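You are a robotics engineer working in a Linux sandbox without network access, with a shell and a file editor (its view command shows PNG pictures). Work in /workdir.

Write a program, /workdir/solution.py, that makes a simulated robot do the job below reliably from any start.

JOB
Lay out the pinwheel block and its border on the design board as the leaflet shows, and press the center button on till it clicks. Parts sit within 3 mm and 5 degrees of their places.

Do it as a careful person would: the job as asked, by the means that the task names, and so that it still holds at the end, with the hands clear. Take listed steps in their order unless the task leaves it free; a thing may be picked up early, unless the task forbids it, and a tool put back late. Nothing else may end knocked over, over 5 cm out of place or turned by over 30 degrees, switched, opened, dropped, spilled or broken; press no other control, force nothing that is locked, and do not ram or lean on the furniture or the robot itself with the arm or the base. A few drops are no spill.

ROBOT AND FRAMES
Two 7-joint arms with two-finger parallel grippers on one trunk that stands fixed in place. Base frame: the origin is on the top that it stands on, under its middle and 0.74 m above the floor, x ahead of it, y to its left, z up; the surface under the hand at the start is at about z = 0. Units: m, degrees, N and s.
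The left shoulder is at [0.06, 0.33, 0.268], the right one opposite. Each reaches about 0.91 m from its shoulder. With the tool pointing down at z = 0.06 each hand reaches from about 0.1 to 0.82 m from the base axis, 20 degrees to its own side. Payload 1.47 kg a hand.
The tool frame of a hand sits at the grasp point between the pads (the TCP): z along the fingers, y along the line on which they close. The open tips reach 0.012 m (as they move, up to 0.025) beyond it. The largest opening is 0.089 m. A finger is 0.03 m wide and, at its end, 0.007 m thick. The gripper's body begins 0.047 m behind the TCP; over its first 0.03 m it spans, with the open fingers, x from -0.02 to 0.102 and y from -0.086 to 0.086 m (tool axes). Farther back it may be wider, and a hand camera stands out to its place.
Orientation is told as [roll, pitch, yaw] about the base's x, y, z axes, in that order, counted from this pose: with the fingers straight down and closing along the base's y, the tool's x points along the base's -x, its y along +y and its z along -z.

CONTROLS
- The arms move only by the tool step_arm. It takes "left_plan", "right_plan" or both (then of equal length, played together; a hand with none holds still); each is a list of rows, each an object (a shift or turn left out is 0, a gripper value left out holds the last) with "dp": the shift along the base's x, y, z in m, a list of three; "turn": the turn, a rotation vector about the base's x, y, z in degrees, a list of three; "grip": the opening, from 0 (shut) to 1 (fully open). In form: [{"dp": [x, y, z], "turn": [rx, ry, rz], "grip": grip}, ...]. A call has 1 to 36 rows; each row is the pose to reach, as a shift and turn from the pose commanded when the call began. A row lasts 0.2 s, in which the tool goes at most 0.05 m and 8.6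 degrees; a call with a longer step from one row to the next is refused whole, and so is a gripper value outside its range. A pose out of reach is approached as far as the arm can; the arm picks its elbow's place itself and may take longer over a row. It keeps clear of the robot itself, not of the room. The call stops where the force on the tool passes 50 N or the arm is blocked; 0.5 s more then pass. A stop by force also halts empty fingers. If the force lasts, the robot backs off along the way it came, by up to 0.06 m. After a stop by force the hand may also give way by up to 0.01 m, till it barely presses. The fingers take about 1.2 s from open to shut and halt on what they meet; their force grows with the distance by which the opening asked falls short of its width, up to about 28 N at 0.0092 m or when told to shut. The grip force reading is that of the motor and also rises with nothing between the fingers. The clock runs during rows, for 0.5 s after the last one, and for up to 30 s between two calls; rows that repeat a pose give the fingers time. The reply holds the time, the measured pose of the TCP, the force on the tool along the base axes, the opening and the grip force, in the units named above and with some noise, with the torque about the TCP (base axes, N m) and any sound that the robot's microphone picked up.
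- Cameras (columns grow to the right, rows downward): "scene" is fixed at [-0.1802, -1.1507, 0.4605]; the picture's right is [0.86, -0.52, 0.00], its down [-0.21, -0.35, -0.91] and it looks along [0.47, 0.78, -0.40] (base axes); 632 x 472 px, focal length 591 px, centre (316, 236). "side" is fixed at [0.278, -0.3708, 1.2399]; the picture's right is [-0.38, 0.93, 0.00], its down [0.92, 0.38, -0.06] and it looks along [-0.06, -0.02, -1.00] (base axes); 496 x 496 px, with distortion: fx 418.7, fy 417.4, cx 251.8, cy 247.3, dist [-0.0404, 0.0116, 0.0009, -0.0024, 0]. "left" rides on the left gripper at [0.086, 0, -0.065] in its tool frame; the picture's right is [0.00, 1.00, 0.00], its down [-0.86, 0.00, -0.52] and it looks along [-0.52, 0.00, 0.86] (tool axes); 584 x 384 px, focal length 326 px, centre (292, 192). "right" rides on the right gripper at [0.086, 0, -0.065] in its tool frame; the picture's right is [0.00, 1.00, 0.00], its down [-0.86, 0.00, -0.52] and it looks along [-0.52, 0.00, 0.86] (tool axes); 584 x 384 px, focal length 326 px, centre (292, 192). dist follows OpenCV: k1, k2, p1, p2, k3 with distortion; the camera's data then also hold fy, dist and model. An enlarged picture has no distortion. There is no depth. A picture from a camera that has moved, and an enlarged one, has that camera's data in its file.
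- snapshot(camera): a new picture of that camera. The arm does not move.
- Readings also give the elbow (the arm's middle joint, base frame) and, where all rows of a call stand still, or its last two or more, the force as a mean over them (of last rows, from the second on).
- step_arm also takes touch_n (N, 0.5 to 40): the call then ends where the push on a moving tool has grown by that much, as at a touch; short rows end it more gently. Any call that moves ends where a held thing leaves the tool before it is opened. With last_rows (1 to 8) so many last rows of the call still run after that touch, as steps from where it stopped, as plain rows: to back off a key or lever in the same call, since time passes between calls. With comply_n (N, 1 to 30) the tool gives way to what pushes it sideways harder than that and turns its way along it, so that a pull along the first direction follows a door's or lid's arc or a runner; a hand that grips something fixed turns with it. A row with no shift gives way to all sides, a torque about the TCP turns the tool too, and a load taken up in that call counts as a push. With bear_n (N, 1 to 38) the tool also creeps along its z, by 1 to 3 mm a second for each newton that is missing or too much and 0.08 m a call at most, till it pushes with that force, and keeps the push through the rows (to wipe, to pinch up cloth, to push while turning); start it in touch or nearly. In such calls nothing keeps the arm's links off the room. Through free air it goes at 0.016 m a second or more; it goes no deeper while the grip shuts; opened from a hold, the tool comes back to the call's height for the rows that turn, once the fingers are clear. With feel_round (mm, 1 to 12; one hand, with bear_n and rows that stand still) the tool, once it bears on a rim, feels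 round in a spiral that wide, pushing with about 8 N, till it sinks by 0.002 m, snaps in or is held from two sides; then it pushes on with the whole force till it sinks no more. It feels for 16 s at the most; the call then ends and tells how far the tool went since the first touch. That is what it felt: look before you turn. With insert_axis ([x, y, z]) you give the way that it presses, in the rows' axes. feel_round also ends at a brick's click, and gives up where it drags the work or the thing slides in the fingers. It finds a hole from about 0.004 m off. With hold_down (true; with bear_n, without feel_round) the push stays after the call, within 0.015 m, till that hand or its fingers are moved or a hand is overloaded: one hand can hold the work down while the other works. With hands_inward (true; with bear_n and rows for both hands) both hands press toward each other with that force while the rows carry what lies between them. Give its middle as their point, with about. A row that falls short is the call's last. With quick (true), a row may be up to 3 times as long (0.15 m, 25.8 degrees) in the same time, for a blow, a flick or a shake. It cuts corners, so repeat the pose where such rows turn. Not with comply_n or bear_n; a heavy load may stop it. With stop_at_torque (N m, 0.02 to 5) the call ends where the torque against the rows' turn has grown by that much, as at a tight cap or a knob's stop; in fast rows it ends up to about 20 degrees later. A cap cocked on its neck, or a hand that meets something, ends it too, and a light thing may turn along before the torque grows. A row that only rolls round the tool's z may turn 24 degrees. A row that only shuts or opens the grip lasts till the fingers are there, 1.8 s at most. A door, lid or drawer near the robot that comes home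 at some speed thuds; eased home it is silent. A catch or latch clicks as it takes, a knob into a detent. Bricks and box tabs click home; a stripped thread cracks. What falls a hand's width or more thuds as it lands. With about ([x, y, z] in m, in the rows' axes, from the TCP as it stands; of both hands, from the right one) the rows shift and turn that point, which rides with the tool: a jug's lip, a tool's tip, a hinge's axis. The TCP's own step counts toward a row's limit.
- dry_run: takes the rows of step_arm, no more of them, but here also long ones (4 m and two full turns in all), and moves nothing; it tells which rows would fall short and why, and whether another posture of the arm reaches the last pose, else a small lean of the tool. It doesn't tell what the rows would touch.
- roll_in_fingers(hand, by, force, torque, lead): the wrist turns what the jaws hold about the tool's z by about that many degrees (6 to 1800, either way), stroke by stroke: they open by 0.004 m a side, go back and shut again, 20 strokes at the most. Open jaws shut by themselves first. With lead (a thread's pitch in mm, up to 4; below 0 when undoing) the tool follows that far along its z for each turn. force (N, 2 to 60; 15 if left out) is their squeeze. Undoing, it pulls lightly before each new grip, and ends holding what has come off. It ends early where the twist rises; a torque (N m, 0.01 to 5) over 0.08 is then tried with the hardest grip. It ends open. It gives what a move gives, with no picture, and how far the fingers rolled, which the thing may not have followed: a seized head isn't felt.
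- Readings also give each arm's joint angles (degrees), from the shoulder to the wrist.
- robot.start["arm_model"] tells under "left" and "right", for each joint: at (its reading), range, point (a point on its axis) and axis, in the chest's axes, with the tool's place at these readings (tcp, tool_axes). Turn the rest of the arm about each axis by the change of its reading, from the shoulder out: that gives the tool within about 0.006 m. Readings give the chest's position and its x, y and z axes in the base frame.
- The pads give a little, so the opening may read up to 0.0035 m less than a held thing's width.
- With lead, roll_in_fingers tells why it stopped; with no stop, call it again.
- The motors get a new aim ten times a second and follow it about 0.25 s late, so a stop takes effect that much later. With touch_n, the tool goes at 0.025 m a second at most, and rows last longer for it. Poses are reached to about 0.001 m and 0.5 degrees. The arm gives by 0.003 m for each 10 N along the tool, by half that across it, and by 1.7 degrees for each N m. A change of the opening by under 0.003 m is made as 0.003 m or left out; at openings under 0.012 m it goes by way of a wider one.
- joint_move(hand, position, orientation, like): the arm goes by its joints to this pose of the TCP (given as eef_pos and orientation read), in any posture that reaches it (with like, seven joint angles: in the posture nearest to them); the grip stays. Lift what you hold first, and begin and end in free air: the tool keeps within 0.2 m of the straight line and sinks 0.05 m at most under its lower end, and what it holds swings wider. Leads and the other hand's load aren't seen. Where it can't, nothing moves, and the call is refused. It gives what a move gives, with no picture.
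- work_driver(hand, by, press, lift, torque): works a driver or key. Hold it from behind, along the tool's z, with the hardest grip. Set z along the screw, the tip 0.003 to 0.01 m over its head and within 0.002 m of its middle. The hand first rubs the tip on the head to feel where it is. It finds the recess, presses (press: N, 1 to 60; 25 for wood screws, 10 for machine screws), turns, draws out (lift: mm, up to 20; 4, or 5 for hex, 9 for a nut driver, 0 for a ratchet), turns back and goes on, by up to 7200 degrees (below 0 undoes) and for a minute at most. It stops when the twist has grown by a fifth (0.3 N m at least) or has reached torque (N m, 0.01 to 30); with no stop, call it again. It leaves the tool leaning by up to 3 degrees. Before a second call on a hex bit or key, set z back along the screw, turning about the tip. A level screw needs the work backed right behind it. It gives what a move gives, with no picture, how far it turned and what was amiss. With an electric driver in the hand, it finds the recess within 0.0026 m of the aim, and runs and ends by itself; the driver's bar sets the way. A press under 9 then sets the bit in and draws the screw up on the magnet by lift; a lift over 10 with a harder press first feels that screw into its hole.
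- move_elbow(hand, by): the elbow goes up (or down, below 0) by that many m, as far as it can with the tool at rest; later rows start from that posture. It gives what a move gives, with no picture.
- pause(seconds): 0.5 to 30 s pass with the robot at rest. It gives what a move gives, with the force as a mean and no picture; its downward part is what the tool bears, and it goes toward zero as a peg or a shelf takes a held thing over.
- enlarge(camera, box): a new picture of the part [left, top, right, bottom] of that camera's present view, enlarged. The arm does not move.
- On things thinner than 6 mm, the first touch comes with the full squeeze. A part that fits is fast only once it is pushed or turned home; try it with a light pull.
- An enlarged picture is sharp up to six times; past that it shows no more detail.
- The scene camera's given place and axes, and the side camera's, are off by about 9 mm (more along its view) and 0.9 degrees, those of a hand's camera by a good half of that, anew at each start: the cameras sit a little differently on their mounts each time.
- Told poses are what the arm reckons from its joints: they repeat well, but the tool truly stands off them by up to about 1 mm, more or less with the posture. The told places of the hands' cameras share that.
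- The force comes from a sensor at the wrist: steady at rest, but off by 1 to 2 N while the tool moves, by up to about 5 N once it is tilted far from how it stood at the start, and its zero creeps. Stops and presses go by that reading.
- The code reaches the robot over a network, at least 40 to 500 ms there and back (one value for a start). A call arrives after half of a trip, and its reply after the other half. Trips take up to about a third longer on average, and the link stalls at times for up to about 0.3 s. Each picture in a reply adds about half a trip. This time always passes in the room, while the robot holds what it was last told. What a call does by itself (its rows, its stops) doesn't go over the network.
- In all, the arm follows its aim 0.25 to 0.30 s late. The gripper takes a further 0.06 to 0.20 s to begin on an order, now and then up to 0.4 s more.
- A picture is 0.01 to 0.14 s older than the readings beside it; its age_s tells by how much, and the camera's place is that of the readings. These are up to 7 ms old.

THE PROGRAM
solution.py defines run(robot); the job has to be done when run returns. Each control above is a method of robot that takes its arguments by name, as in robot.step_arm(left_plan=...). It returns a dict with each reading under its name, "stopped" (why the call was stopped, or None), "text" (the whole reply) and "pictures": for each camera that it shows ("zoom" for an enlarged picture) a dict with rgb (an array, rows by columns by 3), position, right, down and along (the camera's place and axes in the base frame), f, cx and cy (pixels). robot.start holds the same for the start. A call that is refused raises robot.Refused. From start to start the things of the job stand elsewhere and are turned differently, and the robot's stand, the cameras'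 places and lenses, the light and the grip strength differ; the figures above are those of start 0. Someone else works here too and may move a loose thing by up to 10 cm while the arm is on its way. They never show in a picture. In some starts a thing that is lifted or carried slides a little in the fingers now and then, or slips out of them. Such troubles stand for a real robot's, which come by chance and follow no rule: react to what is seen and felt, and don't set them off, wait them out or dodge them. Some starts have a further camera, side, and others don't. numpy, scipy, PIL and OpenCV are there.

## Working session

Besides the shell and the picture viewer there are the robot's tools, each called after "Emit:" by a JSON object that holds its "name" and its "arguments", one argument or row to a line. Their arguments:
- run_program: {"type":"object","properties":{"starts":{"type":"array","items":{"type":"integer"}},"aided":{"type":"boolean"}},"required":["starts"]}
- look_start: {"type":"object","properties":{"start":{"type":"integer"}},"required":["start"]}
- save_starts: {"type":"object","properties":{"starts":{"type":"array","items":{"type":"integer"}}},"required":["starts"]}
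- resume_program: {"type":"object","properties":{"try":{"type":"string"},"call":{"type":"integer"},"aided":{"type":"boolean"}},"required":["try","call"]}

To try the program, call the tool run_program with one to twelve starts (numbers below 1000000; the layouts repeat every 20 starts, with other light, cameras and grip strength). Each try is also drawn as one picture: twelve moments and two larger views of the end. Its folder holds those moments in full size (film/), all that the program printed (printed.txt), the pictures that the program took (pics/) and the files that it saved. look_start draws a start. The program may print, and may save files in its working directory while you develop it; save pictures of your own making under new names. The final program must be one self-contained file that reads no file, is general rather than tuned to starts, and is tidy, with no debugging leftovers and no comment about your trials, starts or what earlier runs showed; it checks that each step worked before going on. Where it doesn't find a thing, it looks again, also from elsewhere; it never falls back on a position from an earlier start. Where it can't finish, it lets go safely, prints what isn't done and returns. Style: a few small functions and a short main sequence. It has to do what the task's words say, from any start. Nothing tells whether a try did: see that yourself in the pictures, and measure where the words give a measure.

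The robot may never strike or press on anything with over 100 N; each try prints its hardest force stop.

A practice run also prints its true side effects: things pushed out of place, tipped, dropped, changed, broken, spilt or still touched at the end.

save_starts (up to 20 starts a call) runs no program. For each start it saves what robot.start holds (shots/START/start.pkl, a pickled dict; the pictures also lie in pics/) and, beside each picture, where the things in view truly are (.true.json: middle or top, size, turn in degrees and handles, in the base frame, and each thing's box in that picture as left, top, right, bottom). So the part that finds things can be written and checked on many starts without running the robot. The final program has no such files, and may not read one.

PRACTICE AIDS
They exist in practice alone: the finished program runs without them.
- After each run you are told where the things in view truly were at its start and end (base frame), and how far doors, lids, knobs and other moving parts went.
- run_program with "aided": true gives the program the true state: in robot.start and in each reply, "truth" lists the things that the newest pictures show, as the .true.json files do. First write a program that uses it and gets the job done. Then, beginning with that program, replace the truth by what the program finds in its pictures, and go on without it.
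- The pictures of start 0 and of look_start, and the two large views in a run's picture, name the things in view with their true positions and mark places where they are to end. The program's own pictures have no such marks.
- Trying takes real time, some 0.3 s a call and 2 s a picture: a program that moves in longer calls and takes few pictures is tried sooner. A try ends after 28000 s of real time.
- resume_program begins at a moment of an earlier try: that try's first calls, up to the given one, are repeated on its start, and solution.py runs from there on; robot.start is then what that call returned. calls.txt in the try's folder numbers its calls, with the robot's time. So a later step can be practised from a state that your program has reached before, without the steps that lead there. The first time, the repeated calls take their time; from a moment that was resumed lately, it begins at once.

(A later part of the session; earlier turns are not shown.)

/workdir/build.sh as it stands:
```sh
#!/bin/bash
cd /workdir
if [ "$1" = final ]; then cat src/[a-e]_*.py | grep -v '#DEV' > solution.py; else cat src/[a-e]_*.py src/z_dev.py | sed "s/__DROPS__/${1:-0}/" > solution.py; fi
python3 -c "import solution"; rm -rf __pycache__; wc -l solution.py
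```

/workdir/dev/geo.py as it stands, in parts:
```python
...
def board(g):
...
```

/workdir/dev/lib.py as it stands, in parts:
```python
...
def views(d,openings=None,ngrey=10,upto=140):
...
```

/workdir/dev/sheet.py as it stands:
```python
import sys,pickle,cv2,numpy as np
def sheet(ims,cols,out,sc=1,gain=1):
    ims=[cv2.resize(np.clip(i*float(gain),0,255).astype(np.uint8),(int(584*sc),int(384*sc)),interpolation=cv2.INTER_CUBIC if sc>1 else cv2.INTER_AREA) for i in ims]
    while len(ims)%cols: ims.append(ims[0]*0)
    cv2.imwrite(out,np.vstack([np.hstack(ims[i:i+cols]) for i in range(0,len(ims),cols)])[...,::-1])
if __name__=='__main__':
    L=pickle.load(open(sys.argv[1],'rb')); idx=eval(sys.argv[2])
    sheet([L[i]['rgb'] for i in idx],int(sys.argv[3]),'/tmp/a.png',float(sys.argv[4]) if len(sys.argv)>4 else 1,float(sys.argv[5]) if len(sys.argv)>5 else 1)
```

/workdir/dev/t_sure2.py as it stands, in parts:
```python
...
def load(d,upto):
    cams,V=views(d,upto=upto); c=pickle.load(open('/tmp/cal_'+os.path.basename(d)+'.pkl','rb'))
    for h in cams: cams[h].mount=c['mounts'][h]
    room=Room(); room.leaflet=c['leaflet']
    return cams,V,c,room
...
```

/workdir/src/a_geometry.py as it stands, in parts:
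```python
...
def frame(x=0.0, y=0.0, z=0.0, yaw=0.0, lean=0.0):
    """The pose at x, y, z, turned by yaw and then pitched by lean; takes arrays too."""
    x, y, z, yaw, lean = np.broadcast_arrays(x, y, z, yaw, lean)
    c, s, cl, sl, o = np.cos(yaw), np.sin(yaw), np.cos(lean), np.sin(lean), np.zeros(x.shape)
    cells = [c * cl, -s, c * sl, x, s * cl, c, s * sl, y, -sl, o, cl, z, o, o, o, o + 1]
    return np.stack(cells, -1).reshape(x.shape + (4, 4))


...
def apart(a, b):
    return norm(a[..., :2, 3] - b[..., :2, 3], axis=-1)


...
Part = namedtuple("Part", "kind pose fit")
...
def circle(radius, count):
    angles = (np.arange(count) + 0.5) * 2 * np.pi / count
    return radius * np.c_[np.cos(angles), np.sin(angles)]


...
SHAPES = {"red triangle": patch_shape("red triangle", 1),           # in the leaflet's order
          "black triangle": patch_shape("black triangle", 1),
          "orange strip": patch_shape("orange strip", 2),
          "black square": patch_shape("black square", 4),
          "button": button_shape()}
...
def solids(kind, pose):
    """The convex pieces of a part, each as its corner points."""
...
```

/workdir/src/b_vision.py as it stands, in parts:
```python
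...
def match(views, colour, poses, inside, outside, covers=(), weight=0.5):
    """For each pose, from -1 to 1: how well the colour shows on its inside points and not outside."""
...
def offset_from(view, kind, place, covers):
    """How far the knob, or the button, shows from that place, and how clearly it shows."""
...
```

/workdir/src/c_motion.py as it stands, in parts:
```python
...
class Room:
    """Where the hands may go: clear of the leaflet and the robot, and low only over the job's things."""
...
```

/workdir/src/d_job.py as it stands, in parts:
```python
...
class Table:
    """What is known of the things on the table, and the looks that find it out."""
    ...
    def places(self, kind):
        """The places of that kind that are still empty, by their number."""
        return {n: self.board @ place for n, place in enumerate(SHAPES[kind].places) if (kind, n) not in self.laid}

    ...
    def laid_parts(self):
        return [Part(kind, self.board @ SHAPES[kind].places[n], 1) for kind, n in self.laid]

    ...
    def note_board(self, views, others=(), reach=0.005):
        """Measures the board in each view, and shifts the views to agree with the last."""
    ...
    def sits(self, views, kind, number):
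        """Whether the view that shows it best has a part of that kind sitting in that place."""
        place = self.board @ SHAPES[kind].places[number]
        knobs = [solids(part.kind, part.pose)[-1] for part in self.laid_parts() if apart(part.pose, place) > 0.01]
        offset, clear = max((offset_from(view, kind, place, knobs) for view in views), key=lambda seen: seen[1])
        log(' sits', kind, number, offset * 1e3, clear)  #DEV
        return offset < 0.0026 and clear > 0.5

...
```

```bash
cd /workdir && cat src/e_work.py src/z_dev.py; ls dev runs | tail -120
```

```text
# ---------------------------------------------------------------- choosing what to do

Plan = namedtuple("Plan", "cost part hand grip number goal")        # no goal: by way of the table
DETOUR = 8
TRIES = np.vstack([np.zeros((2, 2)), circle(0.0009, 4), circle(0.0018, 6)])
PATIENCE = 30               # steps that may pass without a further part being laid


def grips(kind):
    """The hand's poses, in the part's frame, that hold it by its knob, or the button by its rim."""
    yaw, lean = grid(np.arange(0, 360, 15) * DEG, np.array([0, 8, -8, 15, -15, 21, -21, -26]) * DEG)
    lowest = 0.004 if kind == "button" else PART_TOP + 0.003
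    return frame(0, 0, lowest + 0.011 * abs(np.sin(lean)), yaw, lean) @ frame(z=FINGER_TIP)


def grip_width(kind):
    return 2 * (BUTTON_RADIUS if kind == "button" else KNOB_RADIUS)


def work_strain(room, hand, poses):
    """The strain of coming down to these poses of the hand."""
    return np.maximum(room.strain(hand, poses), room.strain(hand, raised(poses, LOOK_HEIGHT)))


def crowding(table, part, poses):
    """How far other things stand in the way of the open fingers in these poses, on the scale of strain."""
    x, y, z = np.moveaxis(carry(inv(poses), table.ridges(part)), -1, 0)
    up = z + FINGER_TIP
    depth = np.min([0.016 - abs(x), grip_width(part.kind) / 2 + 0.017 + up / 2 - abs(y), up + 0.001], axis=0)
    return depth.max(-1).clip(0) / 0.0003


def best_plan(table, part, number, place):
    """The easiest way to bring the part to that place: at once, or with a new grip on the way."""
    arms, held, goals = table.arms, grips(part.kind), twins(SHAPES[part.kind], place)
    take, put = part.pose @ held, goals[:, None] @ held
    crowded = crowding(table, part, take)
    putting = {hand: work_strain(arms.room, hand, put) for hand in SHOULDERS}
    onward = DETOUR + min(strain.min() for strain in putting.values())
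    plans = []
    for hand in SHOULDERS:
        taking = crowded + work_strain(arms.room, hand, take) + effort(hand, arms.measured(hand), take)
        taking += 0.5 * (hand != arms.hand)
        plans.append(Plan(taking.min() + onward, part, hand, held[taking.argmin()], number, None))
        if lies_flat(part):
            cost = taking + putting[hand] + effort(hand, take, put)
            twin, grip = np.unravel_index(cost.argmin(), cost.shape)
            plans.append(Plan(cost.min(), part, hand, held[grip], number, goals[twin]))
    return min(plans, key=lambda plan: plan.cost)


def choose(table, kind):
    """The plan for the next part of that kind, such that the rest stay easy to lay too."""
    plans = [[best_plan(table, part, *place) for place in table.places(kind).items()]
             for part in table.loose if part.kind == kind]
    pairs = zip(*linear_sum_assignment([[plan.cost for plan in row] for row in plans]))
    return min((plans[row][column] for row, column in pairs), key=lambda plan: (lies_flat(plan.part), plan.cost))


def resting_pose(table, kind, held):
    """A bare place on the table for the held part, from which it is easy to take it on to the board."""
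    arms, options, (right, left) = table.arms, grips(kind), table.room.sides
    x, y = np.arange(0.15, 0.6, 0.02), np.arange(right + 0.11, left - 0.11, 0.02)
    poses = frame(*grid(x, y, 0, np.arange(0, 360, 15) * DEG))
    cost = work_strain(arms.room, arms.hand, poses @ inv(held))
    reachable = cost <= max(cost.min(), TOO_HARD / 2)
    poses, cost = poses[reachable], cost[reachable]
    gaps = table.clearance(kind, poses)
    cost += ((0.035 - gaps).clip(0) / 0.005) ** 2 + 2 * effort(arms.hand, arms.pose, poses @ inv(held))
    clear = gaps >= min(gaps.max(), 0.015)
    poses, cost = poses[clear], cost[clear]
    onward = []
    for hand in SHOULDERS:
        for place in table.places(kind).values():
            strain = work_strain(arms.room, hand, place @ options)
            onward.append(strain.min() + work_strain(arms.room, hand, poses @ options[strain.argmin()]))
    return poses[(cost + np.min(onward, axis=0)).argmin()]


# ---------------------------------------------------------------- the job

class Job:
    """The steps that lay the parts; after any trouble the next step takes up from how things are."""

    def __init__(self, robot):
        self.arms = Arms(robot, Room())
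        self.table = Table(self.arms)
        self.held = None            # the part in the fingers, in the hand's frame
        self.shown = None           # its pose in the camera's frame
        self.doubt = None           # a part that may not be where it is thought to be
        self.checked = False        # whether the whole board was gone over since the last part was laid

    def take(self, plan):
        """Grips and lifts the part."""
        arms, part, kind = self.arms, plan.part, plan.part.kind
        arms.use(plan.hand, part.pose @ plan.grip)
        arms.travel(raised(level(part.pose) @ plan.grip, LOOK_HEIGHT), grip_width(kind) + 0.016)
        self.doubt = part
        if lies_flat(part):
            part = self.find_again(part)
        target = part.pose @ plan.grip
        arms.shift(part.pose @ frame(z=0.018) @ plan.grip)
        if arms.feel(target) and arms.pose[2, 3] > target[2, 3] + (0.003 if lies_flat(part) else 0.007):
            raise arms.trouble("the fingers met something over the " + kind, target)
        arms.grip(0)
        if not self.holds(kind):
            raise arms.trouble("the fingers missed the " + kind, target)
        pose = part.pose
        if lies_flat(part):
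            view = arms.look()
            pose, fit = refine([view], SHAPES[kind], pose, 0.004, covers=neighbours(part, self.table.loose))
            self.shown = inv(view.pose) @ pose
            log(' held', step_between(part.pose, pose)[:2] * 1e3, step_between(part.pose, pose)[5] / DEG, fit, (inv(arms.pose) @ pose)[:3, 3] * 1e3, arms.opening * 1e3, true_in_hand(arms, kind))  #DEV
            if fit < 0.5:
                raise arms.trouble("the " + kind + " is not in the fingers as meant", target)
        self.table.loose = [other for other in self.table.loose if other is not part]
        self.held, self.doubt = Part(kind, inv(arms.pose) @ pose, 1), None
        self.lift()

    def find_again(self, part):
        """The part as a look from just above shows it."""
        self.table.note_loose([self.arms.look()])
        for seen in self.table.loose:
            if seen.kind == part.kind and within(SHAPES[part.kind], seen.pose, part.pose, 0.012, 12 * DEG):
                self.table.loose = [other for other in self.table.loose if other is not seen]
                self.table.loose.append(seen._replace(pose=nearest_twin(SHAPES[part.kind], seen.pose, part.pose)))
                log(' look', step_between(part.pose, seen.pose)[:2] * 1e3, seen.fit)  #DEV
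                return self.table.loose[-1]
        raise Trouble("the " + part.kind + " is no longer where it was")

    def holds(self, kind):
        squeeze = self.arms.reply[self.arms.hand + "_grasp_force"]
        return abs(self.arms.opening - grip_width(kind)) < 0.004 and squeeze > 5

    def carrying(self, pose):
        """The hand's pose that holds the part level at carrying height over that pose."""
        return frame(*pose[:2, 3], CARRY_HEIGHT, yaw_of(pose)) @ inv(self.held.pose)

    def lift(self):
        pose = self.arms.pose @ self.held.pose
        if pose[2, 2] < np.cos(3 * DEG):
            self.arms.shift(raised(self.arms.pose, 0.025))
        self.arms.shift(self.carrying(pose))

    def carry_to(self, pose):
        outline = carry(self.held.pose, at_height(SHAPES[self.held.kind].corners, 0))
        self.arms.travel(self.carrying(pose), load=outline)

    def sight(self, place):
        """Measures the held part and the board in one picture; returns the hand's pose that seats it."""
        view, kind = self.arms.look(), self.held.kind
        gripped = view.pose @ self.shown
        pose, fit = refine([view], SHAPES[kind], gripped, 0.003)
        free, free_fit = refine([view], SHAPES[kind], gripped, 0.005, height=0.005)
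        sunk = free[2, 3] < pose[2, 3] - 0.002 and free_fit > fit + 0.2
        log(' sight', (inv(view.hand) @ (pose - gripped))[:2, 3] * 1e3, step_between(gripped, pose)[5] / DEG, fit, (free - pose)[2, 3] * 1e3, free_fit, true_in_hand(self.arms, kind))  #DEV
        if fit < 0.5 or sunk or apart(pose, gripped) > 0.0015 or not self.holds(kind):
            raise self.arms.trouble("the " + kind + " slid in the fingers", view.hand)
        self.held = Part(kind, inv(view.hand) @ pose, fit)
        self.table.note_board([view], [Part(kind, pose, fit)])
        return self.table.board @ place @ inv(self.held.pose)

    def sink(self, target):
        """Feels down toward the target for as long as the part gives way; returns the height left."""
        arms, left = self.arms, 0.012
        while left > 0.001:
            arms.feel(raised(target, -0.003))
            arms.settle()
            before, left = left, arms.pose[2, 3] - target[2, 3]
            log(' sink', step_between(target, arms.pose)[:3] * 1e3, arms.reply[arms.hand + '_force'][2])  #DEV
            if before - left < 0.0005:
                break
        return left

    def seat(self, place):
        """Sets the held part into its place, given in the board's frame, trying round about if it catches."""
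        arms, kind = self.arms, self.held.kind
        for offset in TRIES:
            target = frame(*offset) @ self.sight(place)
            arms.shift(raised(target, 0.011))
            if self.sink(target) < (0.0035 if kind == "button" else 0.0015) or arms.clicked:
                return
            self.lift()
        self.table.stale = True
        raise arms.trouble("the " + kind + " does not go into its place", target)

    def press(self):
        """Pushes the button home with the tips of the shut fingers."""
        arms = self.arms
        poses = self.table.board @ frame(z=HUB_TOP + BUTTON_TOP + FINGER_TIP, yaw=np.arange(0, 360, 15) * DEG)
        top = poses[(work_strain(arms.room, arms.hand, poses) + effort(arms.hand, arms.pose, poses)).argmin()]
        arms.travel(raised(top, 0.04), 0)
        for force in (15, 28, 40):
            if not arms.clicked:
                arms.feel(raised(top, -0.016), force, stride=0.002)
                arms.settle()
                log(' press', force, step_between(top, arms.pose)[:3] * 1e3, arms.reply[arms.hand + '_force'], arms.clicked)  #DEV
                arms.shift(raised(top, 0.01))
        if not arms.clicked:
            self.checked = False
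            raise Trouble("the button did not click")

    def let_go(self):
        """Opens the fingers a little and rises clear of the parts."""
        arms = self.arms
        if self.held:
            self.held, self.doubt = None, Part(self.held.kind, arms.pose @ self.held.pose, 0)
        if arms.pose[2, 3] < 0.1:
            arms.grip(min(arms.opening + 0.009, 0.05))
            arms.rise(0.12)

    def put_aside(self):
        """Lays the held part on the table, to be gripped anew."""
        arms, (kind, held, _) = self.arms, self.held
        arms.grip(0)
        if not self.holds(kind):
            return self.let_go()
        self.lift()
        goal = resting_pose(self.table, kind, held)
        self.carry_to(goal)
        arms.feel(raised(goal @ inv(held), -0.004))
        log(' aside', goal[:2, 3], (arms.pose @ held)[2, 3] * 1e3)  #DEV
        if (arms.pose @ held)[2, 3] > 0.016:
            raise arms.trouble("something is in the way on the table", arms.pose)
        self.let_go()
        self.table.loose.append(Part(kind, goal, 1))
        self.doubt = None

    def lay(self, kind):
        """Takes one part of that kind to its place and checks that it sits there."""
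        table, plan = self.table, choose(self.table, kind)
        log(kind, plan.number, plan.hand, plan.cost, plan.part.pose[:3, 3], *[polar(plan.hand, p @ plan.grip)[[0, 1, 3, 4]] / (1, DEG, DEG, DEG) for p in (plan.part.pose, plan.goal) if p is not None], self.arms.reply['time_s'])  #DEV
        self.take(plan)
        if plan.goal is None:
            return self.put_aside()
        self.carry_to(plan.goal)
        dev_drop(self, plan.goal)  #DEV
        self.seat(inv(table.board) @ plan.goal)
        self.let_go()
        self.checked, view = False, self.arms.look()
        table.note_board([view], [self.doubt])
        if not table.sits([view], kind, plan.number):
            raise Trouble("the " + kind + " does not sit in its place")
        table.laid.add((kind, plan.number))
        self.doubt = None

    def look_for(self, part):
        self.let_go()
        self.table.search(part.kind, part.pose[:2, 3])
        self.doubt = None

    def go_over(self):
        """Makes sure that all that was laid sits in its place."""
        amiss = self.table.amiss()
        self.checked = amiss is None
        if amiss:
            self.table.laid.remove(amiss)
            self.doubt = Part(amiss[0], self.table.places(amiss[0])[amiss[1]], 0)

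    def step(self):
        """Does what is needed next."""
        table, kind = self.table, self.table.due()
        if self.held:
            self.put_aside()
        elif table.stale:
            self.let_go()
            table.survey()
        elif self.doubt:
            self.look_for(self.doubt)
        elif kind in ("button", None) and not self.checked:
            self.go_over()
        elif kind is None:
            self.press()
        elif table.unseen(kind) == table.missing(kind):
            table.survey()
        else:
            self.lay(kind)

    def set_down(self):
        """Lowers what is still held till it touches, and lets go."""
        if self.held:
            self.arms.feel(raised(self.arms.pose, -CARRY_HEIGHT))
        self.let_go()

    def attempt(self, action):
        """Carries out the action; whatever goes wrong in it is told, and left to the next step."""
        try:
            action()
        except Exception as trouble:
            print(type(trouble).__name__ + ":", trouble)
            log('TROUBLE', trouble, '' if isinstance(trouble, Trouble) else __import__('traceback').format_exc())  #DEV

    def report(self):
        table = self.table
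        left = [f"{table.missing(kind)} x {kind} not laid" for kind in SHAPES if table.missing(kind)]
        left += [] if self.arms.clicked else ["the button has not clicked"]
        return "Not done: " + ", ".join(left) if left else "Done: all parts sit in their places and the button clicked."


def run(robot):
    job, most, idle = Job(robot), 0, 0
    job.attempt(job.arms.get_ready)
    while not job.arms.clicked and idle < PATIENCE:
        job.attempt(job.step)
        most, idle = (most + 1, 0) if len(job.table.laid) > most else (most, idle + 1)
    job.attempt(job.set_down)
    if job.arms.clicked:
        job.table.laid.add(("button", 0))
        job.attempt(job.go_over)
    job.attempt(job.arms.park)
    log('END', job.report(), job.arms.reply['time_s'])  #DEV
    print(job.report())


PICS = [0]
DROPS = __DROPS__


def log(*items):
    def f(v):
        if isinstance(v, (np.ndarray, list, tuple)):
            return '[' + ' '.join(f(x) for x in v) + ']'
        if isinstance(v, (float, np.floating)):
            return ('%.2f' if abs(v) < 1 else '%.1f') % v if abs(v) < 100 else '%.0f' % v
        return str(v)
    with open('dev.txt', 'a') as out:
        out.write('%3d ' % (PICS[0] - 1) + ' '.join(f(v) for v in items) + '\n')


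class Spy:
    def __init__(self, robot):
        self.inner, self.last = robot, {}

    def __getattr__(self, name):
        return getattr(self.inner, name)

    def step_arm(self, **k):
        r = self.inner.step_arm(**k)
        e = {k: v for k, v in r.items() if not k.startswith(('left', 'right', 'chest', 'pic', 'text', 'time', 'truth', 'stopped', 'head', 'stops so'))}
        if r['stopped'] and 'touch' not in r['stopped']:
            log('  STOP', r['stopped'])
        if e:
            log('  EXTRA', e)
        return r

    def snapshot(self, **k):
        self.last = self.inner.snapshot(**k)
        return self.last


def note_picture(arms):
    import json
    PICS[0] += 1
    open('open.txt', 'a').write('%.4f\n' % arms.opening)
    open('truth.txt', 'a').write(json.dumps(arms.robot.last.get('truth')) + '\n')


def true_in_hand(arms, kind):
    things = arms.robot.last.get('truth') or []
    things = things.get('things', []) if isinstance(things, dict) else things
    things = [t for t in things if kind.split()[0] in t['name'] and kind.split()[-1] in t['name']]
    if not things:
        return None
    t = min(things, key=lambda t: norm(np.array(t['centre'][:2]) - arms.pose[:2, 3]))
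    return [*(carry(inv(arms.pose), np.array([t['centre']]))[0] * 1e3), (t['yaw'] - yaw_of(arms.pose) / DEG) % 360, np.array(t['size']) * 1e3]


def dev_drop(job, goal):
    import time
    rng = np.random.default_rng(int(job.arms.reply['time_s'] * 1e3))
    if rng.random() < DROPS:
        job.arms.shift(frame(*rng.normal(0, 0.025, 2)) @ job.arms.aims[job.arms.hand])
        log('DEV DROP')
        job.arms.grip(0.04)
        raise Trouble('dev drop')
dev:
ed.py
ex_head.py
geo.py
geo2.py
lib.py
pics.py
sheet.py
survey_ex.py
t_board.py
t_cam.py
t_cmp.py
t_final.py
t_flat.py
t_hand.py
t_leaf.py
t_rest.py
t_sure.py
t_sure2.py
t_survey.py
t_wrong.py
t_z.py
t_z2.py
truth.py

runs:
002_start13
003_start13
004_start13
005_start13
006_start1
007_start14
007_start17
007_start18
007_start2
007_start6
007_start9
008_start1
009_start1
010_start1
010_start12
010_start3
010_start7
011_start1
012_start1
013_start1
013_start3
014_start3
015_start2
016_start2
017_start2
018_start9
019_start14
019_start7
019_start9
020_start20
020_start25
020_start27
021_start10
021_start15
021_start4
022_start16
022_start4
022_start8
023_start0
024_start21
024_start22
024_start23
024_start26
024_start29
024_start31
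025_start23
026_start23
027_start32
027_start33
027_start34
027_start37
027_start38
027_start39
027_start46
028_start10
028_start15
028_start19
029_start16
029_start4
030_start100
030_start104
030_start108
030_start110
030_start111
030_start113
030_start115
030_start116
030_start117
030_start119
031_start111
031_start117
```

```bash
cd /workdir && cat dev/lib.py && cat dev/t_final.py && cat dev/t_sure2.py && grep -h " sits" runs/02[4-9]*/dev.txt runs/031*/dev.txt | awk '{print $NF, $(NF-1), $3, $4}' | sort -n | head -60
```

```text
import sys,time,pickle,glob,json; sys.path.insert(0,'/workdir/dev')
exec(''.join(open(f).read() for f in sorted(glob.glob('/workdir/src/[a-e]_*.py'))))
def log(*a): pass
from sheet import sheet
np.set_printoptions(suppress=True,precision=2,linewidth=180)
NOM=frame(-0.086,0,0.065); _a=np.radians(31.1); NOM[:3,:3]=np.array([[0,1,0],[np.cos(_a),0,np.sin(_a)],[np.sin(_a),0,-np.cos(_a)]]).T
def views(d,openings=None,ngrey=10,upto=140):
    cams={'left':Camera(),'right':Camera()}; V=[]
    F=sorted((f for f in glob.glob(d+'/pics/*.png') if not f.split('/')[-1].startswith('000')),key=lambda f:int(f.split('/')[-1].split('_')[0]))
    try: openings=[float(l) for l in open(d+'/open.txt')]
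    except: openings=[0]*14+[0.02]*200
    for i,f in enumerate(F[:upto]):
        p=json.load(open(f[:-3]+'json')); p['rgb']=cv2.imread(f)[...,::-1].copy(); h='left' if 'left' in f else 'right'
        if i<ngrey: cams[h].note_grey(p['rgb'])
        T=frame(*p['position']); T[:3,:3]=Rotation.from_matrix(np.array([p['right'],p['down'],p['along']]).T).as_matrix()
        V.append(View(p,cams[h],T@inv(NOM),openings[min(i,len(openings)-1)])); V[-1].name=h
    return cams,V
def draw(v,things,gain=1.2,sc=1):
    im=cv2.resize(np.clip(v.picture['rgb']*gain,0,255).astype(np.uint8),None,fx=sc,fy=sc,interpolation=cv2.INTER_CUBIC)
    for shape,pose,cov in things:
        r=edge_gaps(v,shape,pose,0.001,cov)
        for q,row in zip((v.pixels(r[:,:3])+.5)*sc-.5,r):
            cv2.circle(im,(int(q[0]*16),int(q[1]*16)),16,(0,255,255) if row[7]>0.5 and abs(row[6])<0.0003+0.5*row[8] else (255,0,255),-1,cv2.LINE_AA,4)
    return im
def mounts(cams): return [step_between(np.eye(4),c.mount)*1e3 for c in cams.values()]
def setup(d):
    cams,V=views(d); b=calibrate(V[:10],find_board(V[:10]),1); b=calibrate(V[:16],b,2); return cams,V,b
def inhand(v,kind,z=-0.0357):
    sh=SHAPES[kind]; ins,out=(beside_edges(sh.edges,d,0.007) for d in (-0.003,0.003)); near=np.arange(-0.009,0.0091,0.0015)
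    lean=-np.arcsin(v.hand[2,0]); tip=v.hand@frame(z=-FINGER_TIP); c=frame(*tip[:2,3],tip[2,3]-0.011-0.011*abs(np.sin(lean)),yaw_of(v.hand))
    T=c@frame(*grid(near,near,0,np.arange(0,360/sh.symmetry,4)*DEG)); return T[match([v],sh.colour,T,ins,out).argmax()]
exec(open('/workdir/dev/lib.py').read())
import os,re
def allviews(d,idx,cams):
    F=sorted((f for f in glob.glob(d+'/pics/*.png') if not f.split('/')[-1].startswith('000')),key=lambda f:int(f.split('/')[-1].split('_')[0])); V=[]
    for i in idx:
        f=F[i]; p=json.load(open(f[:-3]+'json')); p['rgb']=cv2.imread(f)[...,::-1].copy(); h='left' if 'left' in f else 'right'
        T=frame(*p['position']); T[:3,:3]=Rotation.from_matrix(np.array([p['right'],p['down'],p['along']]).T).as_matrix()
        V.append(View(p,cams[h],T@inv(NOM),0))
    return V
if __name__=='__main__':
  ims=[]
  for d in sys.argv[1:]:
    cams,V=views(d,upto=16); b=calibrate(V[:10],find_board(V[:10]),1); b=calibrate(V[:16],b,1)
    V=allviews(d,range(-5,0),cams); arms=type('A',(),{})(); arms.room=Room(); arms.room.leaflet=frame(2,0); t=Table(arms); t.board=b
    t.laid={(k,n) for k in SHAPES for n in range(len(SHAPES[k].places))}
    t.note_board(V); b=t.board
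    N=440; y,x=np.meshgrid(np.linspace(.15,-.15,N),np.linspace(.15,-.15,N))
    P=carry(b,np.c_[x.ravel(),y.ravel(),np.full(N*N,0.018)]).reshape(N,N,3)
    S=np.array([v.sample(v.rgb,P) for v in V]); W=np.array([v.sample(v.free(),P)*(1e-3+((v.pose[2,3]-.018)/norm(P-v.pose[:3,3],axis=-1))**12) for v in V])
    im=np.clip((np.take_along_axis(S,W.argmax(0)[None,...,None],0)[0]).clip(0)**0.7*190,0,255).astype(np.uint8).copy()
    for p in t.laid_parts():
        c=carry(inv(b)@p.pose,at_height(SHAPES[p.kind].corners,0)); q=np.c_[(.15-c[:,1]),(.15-c[:,0])]/.3*(N-1)
        for a in q[::1 if len(q)<5 else 4]: cv2.circle(im,(int(round(a[0])),int(round(a[1]))),2,(0,255,255),-1)
    cv2.putText(im,d.split('start')[-1],(5,16),0,0.6,(0,0,255),2); ims.append(im)
    off={}
    for k,n in t.laid:
        place=b@SHAPES[k].places[n]; kn=[solids(p.kind,p.pose)[-1] for p in t.laid_parts() if apart(p.pose,place)>0.01]
        off[k,n]=max((offset_from(v,k,place,kn) for v in V),key=lambda s:s[1])[0]*1e3
    print(d,'squares',[round(off['black square',n],1) for n in range(4)],'button',round(off['button',0],1),'max',round(max(off.values()),1),'snap' in open(d+'/calls.txt').read())
  sheet(ims,4,'/tmp/a.png',1)
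exec(open('/workdir/dev/lib.py').read())
import os
from multiprocessing import Pool
cv2.setNumThreads(1)
def load(d,upto):
    cams,V=views(d,upto=upto); c=pickle.load(open('/tmp/cal_'+os.path.basename(d)+'.pkl','rb'))
    for h in cams: cams[h].mount=c['mounts'][h]
    room=Room(); room.leaflet=c['leaflet']
    return cams,V,c,room
def work(d):
    cams,V,c,room=load(d,10); t0=time.time()
    seen=[p for v in V for p in find_parts(v,list(SHAPES),c['board'],[room.card()])]
    kept=distinct(seen); rival=[(q.fit-p.fit,p.fit,p.kind) for p in seen for q in kept if q.kind!=p.kind and apart(p.pose,q.pose)<0.025 and q.fit>0.7]
    import collections
    return os.path.basename(d),list(collections.Counter(p.kind for p in kept[:17]).values()),['%s %.2f'%(p.kind[0]+p.kind.split()[-1][0],p.fit) for p in kept[14:20]],'rival',['%.2f/%.2f %s'%r for r in sorted(rival)[:1]],'%.1fs'%(time.time()-t0)
if __name__=='__main__':
    D=['/workdir/runs/'+os.path.basename(f)[4:-4] for f in sorted(glob.glob('/tmp/cal_*.pkl'))]
    with Pool(2) as p:
        for r in p.imap(work,D): print(*r,flush=True)
0.35 2.8 black square
0.42 2.4 black square
0.44 0.50 black square
0.44 1.6 black square
0.45 1.7 black square
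0.46 1.1 black square
0.46 1.6 black square
0.46 1.6 black square
0.47 0.63 black square
0.47 1.2 black square
0.48 1.1 black square
0.48 1.2 black square
0.48 2.3 black square
0.49 0.53 black square
0.49 1.2 button 0
0.50 0.64 black triangle
0.50 1.0 black triangle
0.50 1.5 black square
0.50 1.8 black triangle
0.50 2.0 black square
0.50 2.4 black triangle
0.51 0.24 button 0
0.51 0.32 black square
0.51 0.96 black square
0.51 1.2 black square
0.52 0.40 black square
0.52 0.90 black square
0.52 1.8 black triangle
0.52 1.9 black triangle
0.53 0.10 button 0
0.53 0.28 black square
0.53 0.35 black square
0.53 0.56 black square
0.53 0.79 black square
0.53 1.6 button 0
0.53 1.7 black triangle
0.53 1.8 black square
0.53 1.8 black square
0.53 1.9 black square
0.53 2.3 black square
0.53 3.1 black triangle
0.54 0.81 black square
0.54 0.92 button 0
0.54 1.3 black square
0.54 1.5 black square
0.54 1.5 black square
0.54 1.6 black triangle
0.54 1.7 black triangle
0.54 1.8 black square
0.54 1.8 black triangle
0.54 1.9 black square
0.54 2.0 black square
0.54 2.3 black triangle
0.55 0.25 black square
0.55 0.46 button 0
0.55 0.53 black square
0.55 0.75 black square
0.55 0.80 black square
0.55 0.90 black square
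0.55 1.1 black square
```

```bash
cd /workdir && ls runs/031_start117 runs/031_start117/pics | head -30; tail -40 runs/031_start117/dev.txt; cat runs/031_start117/printed.txt | tail
```

```text
runs/031_start117:
calls.txt
dev.txt
film
film.png
open.txt
pics
printed.txt
solution.py
truth.txt

runs/031_start117/pics:
000_left.json
000_left.png
000_right.json
000_right.png
000_scene.json
000_scene.png
000_side.json
000_side.png
009_right.json
009_right.png
012_right.json
012_right.png
016_right.json
016_right.png
020_right.json
020_right.png
025_right.json
025_right.png
129  sits black square 0 0.90 0.56
129  sits black square 1 0.90 0.78
129  sits black square 2 2.5 0.64
129  sits black square 3 1.7 0.45
129   J right [0.36 33.9 0.12 311 0.00] [32 -11 1 148 0 42 -131] [0.05 -0.33 0.57]
130   J right [0.40 31.0 0.12 179 -0.10] [23 -3 7 140 0 43 0] [0.09 -0.31 0.56]
131   board [0.70 -0.56] -0.02 0.82
131   board [0.36 -0.82] 0.09 0.67
131  sits black square 3 0.79 0.67
131  sits black triangle 0 2.4 0.63
131  sits black triangle 1 0.42 0.64
131  sits black triangle 2 2.1 0.67
131  sits black triangle 3 1.7 0.55
131  sits button 0 0.24 0.51
131  sits orange strip 0 0.67 0.69
131  sits orange strip 1 2.9 0.74
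131   J right [0.45 59.7 0.12 120 -0.10] [37 5 22 130 -2 45 61] [0.11 -0.27 0.56]
132   J right [0.44 65.5 0.12 249 0.00] [45 4 20 131 -2 44 -67] [0.10 -0.27 0.56]
133   board [-0.60 -0.11] 0.18 0.68
133   board [-0.40 -0.64] -0.17 0.74
133  sits orange strip 1 0.35 0.79
133  sits orange strip 2 0.94 0.75
133  sits orange strip 3 1.2 0.76
133  sits red triangle 0 2.6 0.84
133   J right [0.41 54.0 0.12 261 0.10] [38 -2 15 138 1 43 -82] [0.08 -0.29 0.56]
134   J right [0.42 47.9 0.12 132 0.30] [23 0 24 135 0 43 48] [0.10 -0.29 0.56]
135   board [0.00 0.62] 0.17 0.68
135   board [-1.4 0.84] 0.11 0.65
135  sits red triangle 0 0.56 0.89
135  sits red triangle 1 1.00 0.80
135  sits red triangle 2 2.8 0.87
135   J right [0.32 54.7 0.12 140 0.20] [30 -21 24 155 12 44 30] [-0.01 -0.34 0.56]
136   J right [0.30 62.4 0.12 268 -0.20] [59 -23 2 159 1 44 -88] [0.02 -0.39 0.56]
137   board [1.0 0.28] -0.16 0.74
137   board [1.4 0.13] -0.04 0.72
137  sits red triangle 2 0.47 0.88
137  sits red triangle 3 1.2 0.93
137   J right [0.32 62.3 0.39 268 -0.20] [60 -29 1 117 0 91 -88] [0.01 -0.41 0.55]
137   swing right None [-0.15 -0.42 -0.30 -3.2 -2.2 -4.3] [-76 -19 -3 110 0 89 -86] 990
137 END Done: all parts sit in their places and the button clicked. 990
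Trouble: the part slipped out of the fingers
Trouble: the fingers missed the red triangle
Trouble: the black triangle is no longer where it was
Trouble: the fingers missed the black triangle
Trouble: the orange strip slid in the fingers
Trouble: the button does not sit in its place
Done: all parts sit in their places and the button clicked.
```

```bash
cd /workdir && cat > dev/t_sits.py <<'EOF'
exec(open('/workdir/dev/lib.py').read())
import os,re
from multiprocessing import Pool
cv2.setNumThreads(1)
def work(d):
    cams,V=views(d,upto=200); c=pickle.load(open('/tmp/cal_'+os.path.basename(d)+'.pkl','rb'))
    for h in cams: cams[h].mount=c['mounts'][h]
    arms=type('A',(),{})(); arms.room=Room(); arms.room.leaflet=c['leaflet']; t=Table(arms); t.board=c['board']
    L=open(d+'/dev.txt').read().split('\n'); out=[]
    for i,l in enumerate(L):
        m=re.match(r' *(\d+)  sits (\w+ \w+|button) (\d) ([\d.]+) ([-\d.]+)',l)
        if not m or len(t.laid)==17: continue
        idx,kind,n=int(m[1]),m[2],int(m[3])
        if (kind,n) in t.laid or idx>=len(V) or float(m[4])>2.6 or float(m[5])<0.4: continue
        v=V[idx]
        try: t.note_board([v],[Part(kind,t.board@SHAPES[kind].places[n],1)])
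        except Trouble: continue
        def ev(k,place):
            kn=[solids(p.kind,p.pose)[-1] for p in t.laid_parts() if apart(p.pose,place)>0.01]
            o,cl=offset_from(v,k,place,kn); return o*1e3,cl
        place=t.board@SHAPES[kind].places[n]
        out.append(('true',kind,*ev(kind,place)))
        for r in (0.006,0.009,0.013,0.02):
            for s in circle(r,6): out.append(('shift%d'%(r*1e3),kind,*ev(kind,frame(*s)@place)))
        t.laid.add((kind,n))
        for k in SHAPES:
            for nn,p in t.places(k).items(): out.append(('empty',k,*ev(k,p)))
    return out
if __name__=='__main__':
    D=['/workdir/runs/'+os.path.basename(f)[4:-4] for f in sorted(glob.glob('/tmp/cal_*.pkl'))]
    D=[d for d in D if os.path.exists(d+'/dev.txt') and os.path.basename(d)[:3]>='024'][:14]
    with Pool(2) as p: R=sum(p.map(work,D),[])
    for what in ('true','empty','shift6','shift9','shift13','shift20'):
        for k in SHAPES:
            a=np.array([r[2:] for r in R if r[0]==what and r[1]==k]).reshape(-1,2)
            if len(a)==0: continue
            ok=a[a[:,0]<2.6,1]
            print(what,k,len(a),'near',len(ok),'clear pct',np.percentile(ok,[0,5,50,99,100]) if len(ok) else None,[int((ok>t).sum()) for t in (.3,.35,.4,.45,.5)])
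EOF
ls /tmp/cal_*.pkl | wc -l; time python3 dev/t_sits.py
```

```text
33
true red triangle 56 near 56 clear pct [0.71 0.79 0.87 0.97 0.99] [56, 56, 56, 56, 56]
true black triangle 53 near 53 clear pct [0.52 0.58 0.8  0.96 0.96] [53, 53, 53, 53, 53]
true orange strip 52 near 52 clear pct [0.69 0.71 0.8  0.92 0.93] [52, 52, 52, 52, 52]
true black square 52 near 52 clear pct [0.55 0.59 0.74 0.96 0.98] [52, 52, 52, 52, 52]
true button 13 near 13 clear pct [0.61 0.61 0.72 0.96 0.96] [13, 13, 13, 13, 13]
empty red triangle 84 near 66 clear pct [-1.   -1.   -0.77  0.    0.  ] [0, 0, 0, 0, 0]
empty black triangle 305 near 168 clear pct [-1.   -0.99 -0.81  0.    0.  ] [0, 0, 0, 0, 0]
empty orange strip 514 near 407 clear pct [-1.   -1.   -0.68  0.    0.  ] [0, 0, 0, 0, 0]
empty black square 722 near 531 clear pct [-1.   -1.   -0.01  0.    0.  ] [0, 0, 0, 0, 0]
empty button 213 near 169 clear pct [-1. -1. -1.  0.  0.] [0, 0, 0, 0, 0]
shift6 red triangle 336 near 0 clear pct None [0, 0, 0, 0, 0]
shift6 black triangle 318 near 0 clear pct None [0, 0, 0, 0, 0]
shift6 orange strip 312 near 0 clear pct None [0, 0, 0, 0, 0]
shift6 black square 312 near 0 clear pct None [0, 0, 0, 0, 0]
shift6 button 78 near 0 clear pct None [0, 0, 0, 0, 0]
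shift9 red triangle 336 near 0 clear pct None [0, 0, 0, 0, 0]
shift9 black triangle 318 near 0 clear pct None [0, 0, 0, 0, 0]
shift9 orange strip 312 near 0 clear pct None [0, 0, 0, 0, 0]
shift9 black square 312 near 0 clear pct None [0, 0, 0, 0, 0]
shift9 button 78 near 0 clear pct None [0, 0, 0, 0, 0]
shift13 red triangle 336 near 9 clear pct [-0.24 -0.19 -0.04  0.05  0.05] [0, 0, 0, 0, 0]
shift13 black triangle 318 near 14 clear pct [-0.31 -0.28 -0.13  0.08  0.09] [0, 0, 0, 0, 0]
shift13 orange strip 312 near 0 clear pct None [0, 0, 0, 0, 0]
shift13 black square 312 near 3 clear pct [0.06 0.06 0.07 0.08 0.08] [0, 0, 0, 0, 0]
shift13 button 78 near 0 clear pct None [0, 0, 0, 0, 0]
shift20 red triangle 336 near 117 clear pct [-0.68 -0.64 -0.04  0.03  0.03] [0, 0, 0, 0, 0]
shift20 black triangle 318 near 88 clear pct [-0.72 -0.69 -0.11  0.04  0.08] [0, 0, 0, 0, 0]
shift20 orange strip 312 near 174 clear pct [-0.34 -0.24 -0.08  0.03  0.03] [0, 0, 0, 0, 0]
shift20 black square 312 near 102 clear pct [-0.62 -0.56 -0.44 -0.05 -0.04] [0, 0, 0, 0, 0]
shift20 button 78 near 0 clear pct None [0, 0, 0, 0, 0]
real	1m1.177s
user	1m29.207s
sys	0m7.098s
```

```bash
cd /workdir && sed -i 's/return offset < 0.0026 and clear > 0.5/return offset < 0.0026 and clear > 0.33/' src/d_job.py && grep -n "clear > " src/d_job.py && ./build.sh 0.2
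```

```text
132:        return offset < 0.0026 and clear > 0.33
1344 solution.py
```

Emit:
{"name": "run_program", "arguments": {
  "starts": [17,4,6],
  "aided": true
}}

```text
start 17: the program ran to its end; ended at 792 s after 557 calls; force stops 0; side effects: none; picture: runs/032_start17/film.png
truly, at the start (base frame, m): design board middle [0.273, -0.044, 0.014], turned -84.0 degrees; red triangle patch middle [0.072, 0.212, 0.012], turned -5.0 degrees; red triangle patch middle [0.217, 0.17, 0.012], turned 90.0 degrees; red triangle patch middle [0.387, 0.183, 0.012], turned -87.0 degrees; red triangle patch middle [0.592, 0.393, 0.012], turned -138.0 degrees; black triangle patch middle [0.238, -0.271, 0.012], turned -93.0 degrees; black triangle patch middle [0.234, -0.282, 0.012], turned 80.0 degrees; black triangle patch middle [0.414, -0.273, 0.012], turned -99.0 degrees; black triangle patch middle [0.347, -0.277, 0.012], turned 73.0 degrees; orange border strip middle [0.248, 0.288, 0.012], turned -90.0 degrees; orange border strip middle [0.207, 0.424, 0.012], turned 64.0 degrees; orange border strip middle [0.27, -0.372, 0.012], turned -91.0 degrees; orange border strip middle [0.244, -0.46, 0.012], turned -85.0 degrees; black corner square middle [0.48, 0.363, 0.012], turned -73.0 degrees; black corner square middle [0.374, 0.365, 0.012], turned 35.0 degrees; black corner square middle [0.615, -0.305, 0.012], turned -158.0 degrees
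truly, at the end (base frame, m): design board middle [0.273, -0.044, 0.014], turned -84.0 degrees; red triangle patch middle [0.314, -0.081, 0.021], turned -84.0 degrees; red triangle patch middle [0.309, -0.001, 0.021], turned 6.0 degrees; red triangle patch middle [0.236, -0.086, 0.021], turned -174.0 degrees; red triangle patch middle [0.231, -0.007, 0.021], turned 96.0 degrees; black triangle patch middle [0.316, -0.077, 0.021], turned -84.0 degrees; black triangle patch middle [0.306, 0.0, 0.021], turned 6.0 degrees; black triangle patch middle [0.24, -0.088, 0.021], turned -174.0 degrees; black triangle patch middle [0.229, -0.01, 0.021], turned 96.0 degrees; orange border strip middle [0.262, 0.057, 0.021], turned -84.0 degrees; orange border strip middle [0.283, -0.145, 0.021], turned -84.0 degrees; orange border strip middle [0.374, -0.033, 0.021], turned 6.0 degrees; orange border strip middle [0.172, -0.054, 0.021], turned 6.0 degrees; black corner square middle [0.363, 0.067, 0.021], turned -84.0 degrees; black corner square middle [0.162, 0.047, 0.021], turned 6.0 degrees; black corner square middle [0.182, -0.155, 0.021], turned -174.0 degrees
Trouble: dev drop
Done: all parts sit in their places and the button clicked.

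start 4: the program ran to its end; ended at 1613 s after 1129 calls; force stops 0; side effects: none; picture: runs/032_start4/film.png
truly, at the start (base frame, m): design board middle [0.376, 0.002, 0.014], turned -93.0 degrees; red triangle patch middle [0.174, 0.217, 0.012], turned -75.0 degrees; red triangle patch middle [0.308, 0.227, 0.012], turned 82.0 degrees; red triangle patch middle [0.432, 0.217, 0.012], turned -97.0 degrees; red triangle patch middle [0.442, 0.219, 0.012], turned 79.0 degrees; black triangle patch middle [0.278, -0.2, 0.012], turned -85.0 degrees; black triangle patch middle [0.297, -0.234, 0.012], turned 88.0 degrees; black triangle patch middle [0.43, -0.206, 0.012], turned -101.0 degrees; black triangle patch middle [0.398, -0.26, 0.012], turned 103.0 degrees; orange border strip middle [0.331, 0.354, 0.012], turned -88.0 degrees; orange border strip middle [0.245, 0.502, 0.012], turned 5.0 degrees; orange border strip middle [0.263, -0.318, 0.012], turned -92.0 degrees; orange border strip middle [0.256, -0.39, 0.012], turned -90.0 degrees; black corner square middle [0.468, 0.413, 0.012], turned -14.0 degrees; black corner square middle [0.374, 0.501, 0.012], turned -81.0 degrees; black corner square middle [0.418, -0.374, 0.012], turned 27.0 degrees
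truly, at the end (base frame, m): design board middle [0.375, 0.001, 0.014], turned -93.0 degrees; red triangle patch middle [0.333, -0.036, 0.021], turned 177.0 degrees; red triangle patch middle [0.34, 0.044, 0.021], turned 87.0 degrees; red triangle patch middle [0.412, -0.041, 0.021], turned -93.0 degrees; red triangle patch middle [0.418, 0.037, 0.021], turned -3.0 degrees; black triangle patch middle [0.416, 0.04, 0.021], turned -3.0 degrees; black triangle patch middle [0.336, 0.041, 0.021], turned 87.0 degrees; black triangle patch middle [0.414, -0.039, 0.021], turned -93.0 degrees; black triangle patch middle [0.336, -0.037, 0.021], turned 177.0 degrees; orange border strip middle [0.37, -0.101, 0.021], turned -93.0 degrees; orange border strip middle [0.381, 0.103, 0.021], turned -93.0 degrees; orange border strip middle [0.477, -0.003, 0.021], turned -3.0 degrees; orange border strip middle [0.274, 0.006, 0.021], turned -2.0 degrees; black corner square middle [0.482, 0.097, 0.021], turned -2.0 degrees; black corner square middle [0.279, 0.107, 0.021], turned -92.0 degrees; black corner square middle [0.27, -0.096, 0.021], turned -3.0 degrees
Trouble: dev drop
Trouble: dev drop
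Trouble: dev drop
Trouble: dev drop
Trouble: dev drop
Trouble: the black square does not go into its place
Trouble: dev drop
Trouble: the black triangle does not go into its place
Done: all parts sit in their places and the button clicked.

start 6: the program ran to its end; ended at 269 s after 215 calls; force stops 0; side effects: none; picture: runs/032_start6/film.png
truly, at the start (base frame, m): design board middle [0.303, -0.342, 0.014], turned -94.0 degrees; red triangle patch middle [0.049, -0.206, 0.012], turned 44.0 degrees; red triangle patch middle [0.247, -0.109, 0.012], turned 127.0 degrees; red triangle patch middle [0.366, -0.08, 0.012], turned -89.0 degrees; red triangle patch middle [0.384, -0.037, 0.012], turned 82.0 degrees; black triangle patch middle [0.234, -0.553, 0.012], turned -75.0 degrees; black triangle patch middle [0.013, -0.467, 0.012], turned 160.0 degrees; black triangle patch middle [0.603, -0.693, 0.012], turned 173.0 degrees; black triangle patch middle [0.344, -0.571, 0.012], turned 67.0 degrees; orange border strip middle [0.227, 0.024, 0.012], turned -95.0 degrees; orange border strip middle [0.202, 0.151, 0.012], turned -76.0 degrees; orange border strip middle [0.131, -0.666, 0.012], turned 85.0 degrees; orange border strip middle [0.261, -0.74, 0.012], turned -89.0 degrees; black corner square middle [0.521, 0.026, 0.012], turned -145.0 degrees; black corner square middle [0.522, 0.186, 0.012], turned 112.0 degrees; black corner square middle [0.436, -0.687, 0.012], turned -104.0 degrees
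truly, at the end (base frame, m): design board middle [0.303, -0.342, 0.014], turned -94.0 degrees; red triangle patch middle [0.268, -0.298, 0.021], turned 86.0 degrees; red triangle patch middle [0.338, -0.385, 0.021], turned -94.0 degrees; red triangle patch middle [0.346, -0.307, 0.021], turned -4.0 degrees; black triangle patch middle [0.234, -0.553, 0.012], turned -75.0 degrees; black triangle patch middle [0.013, -0.467, 0.012], turned 160.0 degrees; black triangle patch middle [0.603, -0.693, 0.012], turned 173.0 degrees; black triangle patch middle [0.344, -0.571, 0.012], turned 67.0 degrees; orange border strip middle [0.227, 0.024, 0.012], turned -95.0 degrees; orange border strip middle [0.202, 0.151, 0.012], turned -76.0 degrees; orange border strip middle [0.131, -0.666, 0.012], turned 85.0 degrees; orange border strip middle [0.261, -0.74, 0.012], turned -89.0 degrees; black corner square middle [0.521, 0.026, 0.012], turned -145.0 degrees; black corner square middle [0.522, 0.186, 0.012], turned 112.0 degrees; black corner square middle [0.436, -0.687, 0.012], turned -104.0 degrees; black corner square middle [0.399, -0.766, 0.012], turned -88.0 degrees
Trouble: the fingers missed the red triangle
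Trouble: there is no clear way for the arm
Trouble: there is no clear way for the arm
Trouble: there is no clear way for the arm
Trouble: there is no clear way for the arm
Trouble: there is no clear way for the arm
Trouble: there is no clear way for the arm
Trouble: there is no clear way for the arm
Trouble: there is no clear way for the arm
Trouble: there is no clear way for the arm
Trouble: there is no clear way for the arm
Trouble: there is no clear way for the arm
Trouble: there is no clear way for the arm
Trouble: there is no clear way for the arm
Trouble: there is no clear way for the arm
Trouble: there is no clear way for the arm
Trouble: there is no clear way for the arm
Trouble: there is no clear way for the arm
Trouble: there is no clear way for the arm
Trouble: there is no clear way for the arm
Trouble: there is no clear way for the arm
Trouble: there is no clear way for the arm
Trouble: there is no clear way for the arm
Trouble: there is no clear way for the arm
Trouble: there is no clear way for the arm
Trouble: there is no clear way for the arm
Trouble: there is no clear way for the arm
Trouble: there is no clear way for the arm
Trouble: there is no clear way for the arm
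Trouble: there is no clear way for the arm
Not done: 1 x red triangle not laid, 4 x black triangle not laid, 4 x orange strip not laid, 4 x black square not laid, 1 x button not laid, the button has not clicked
```

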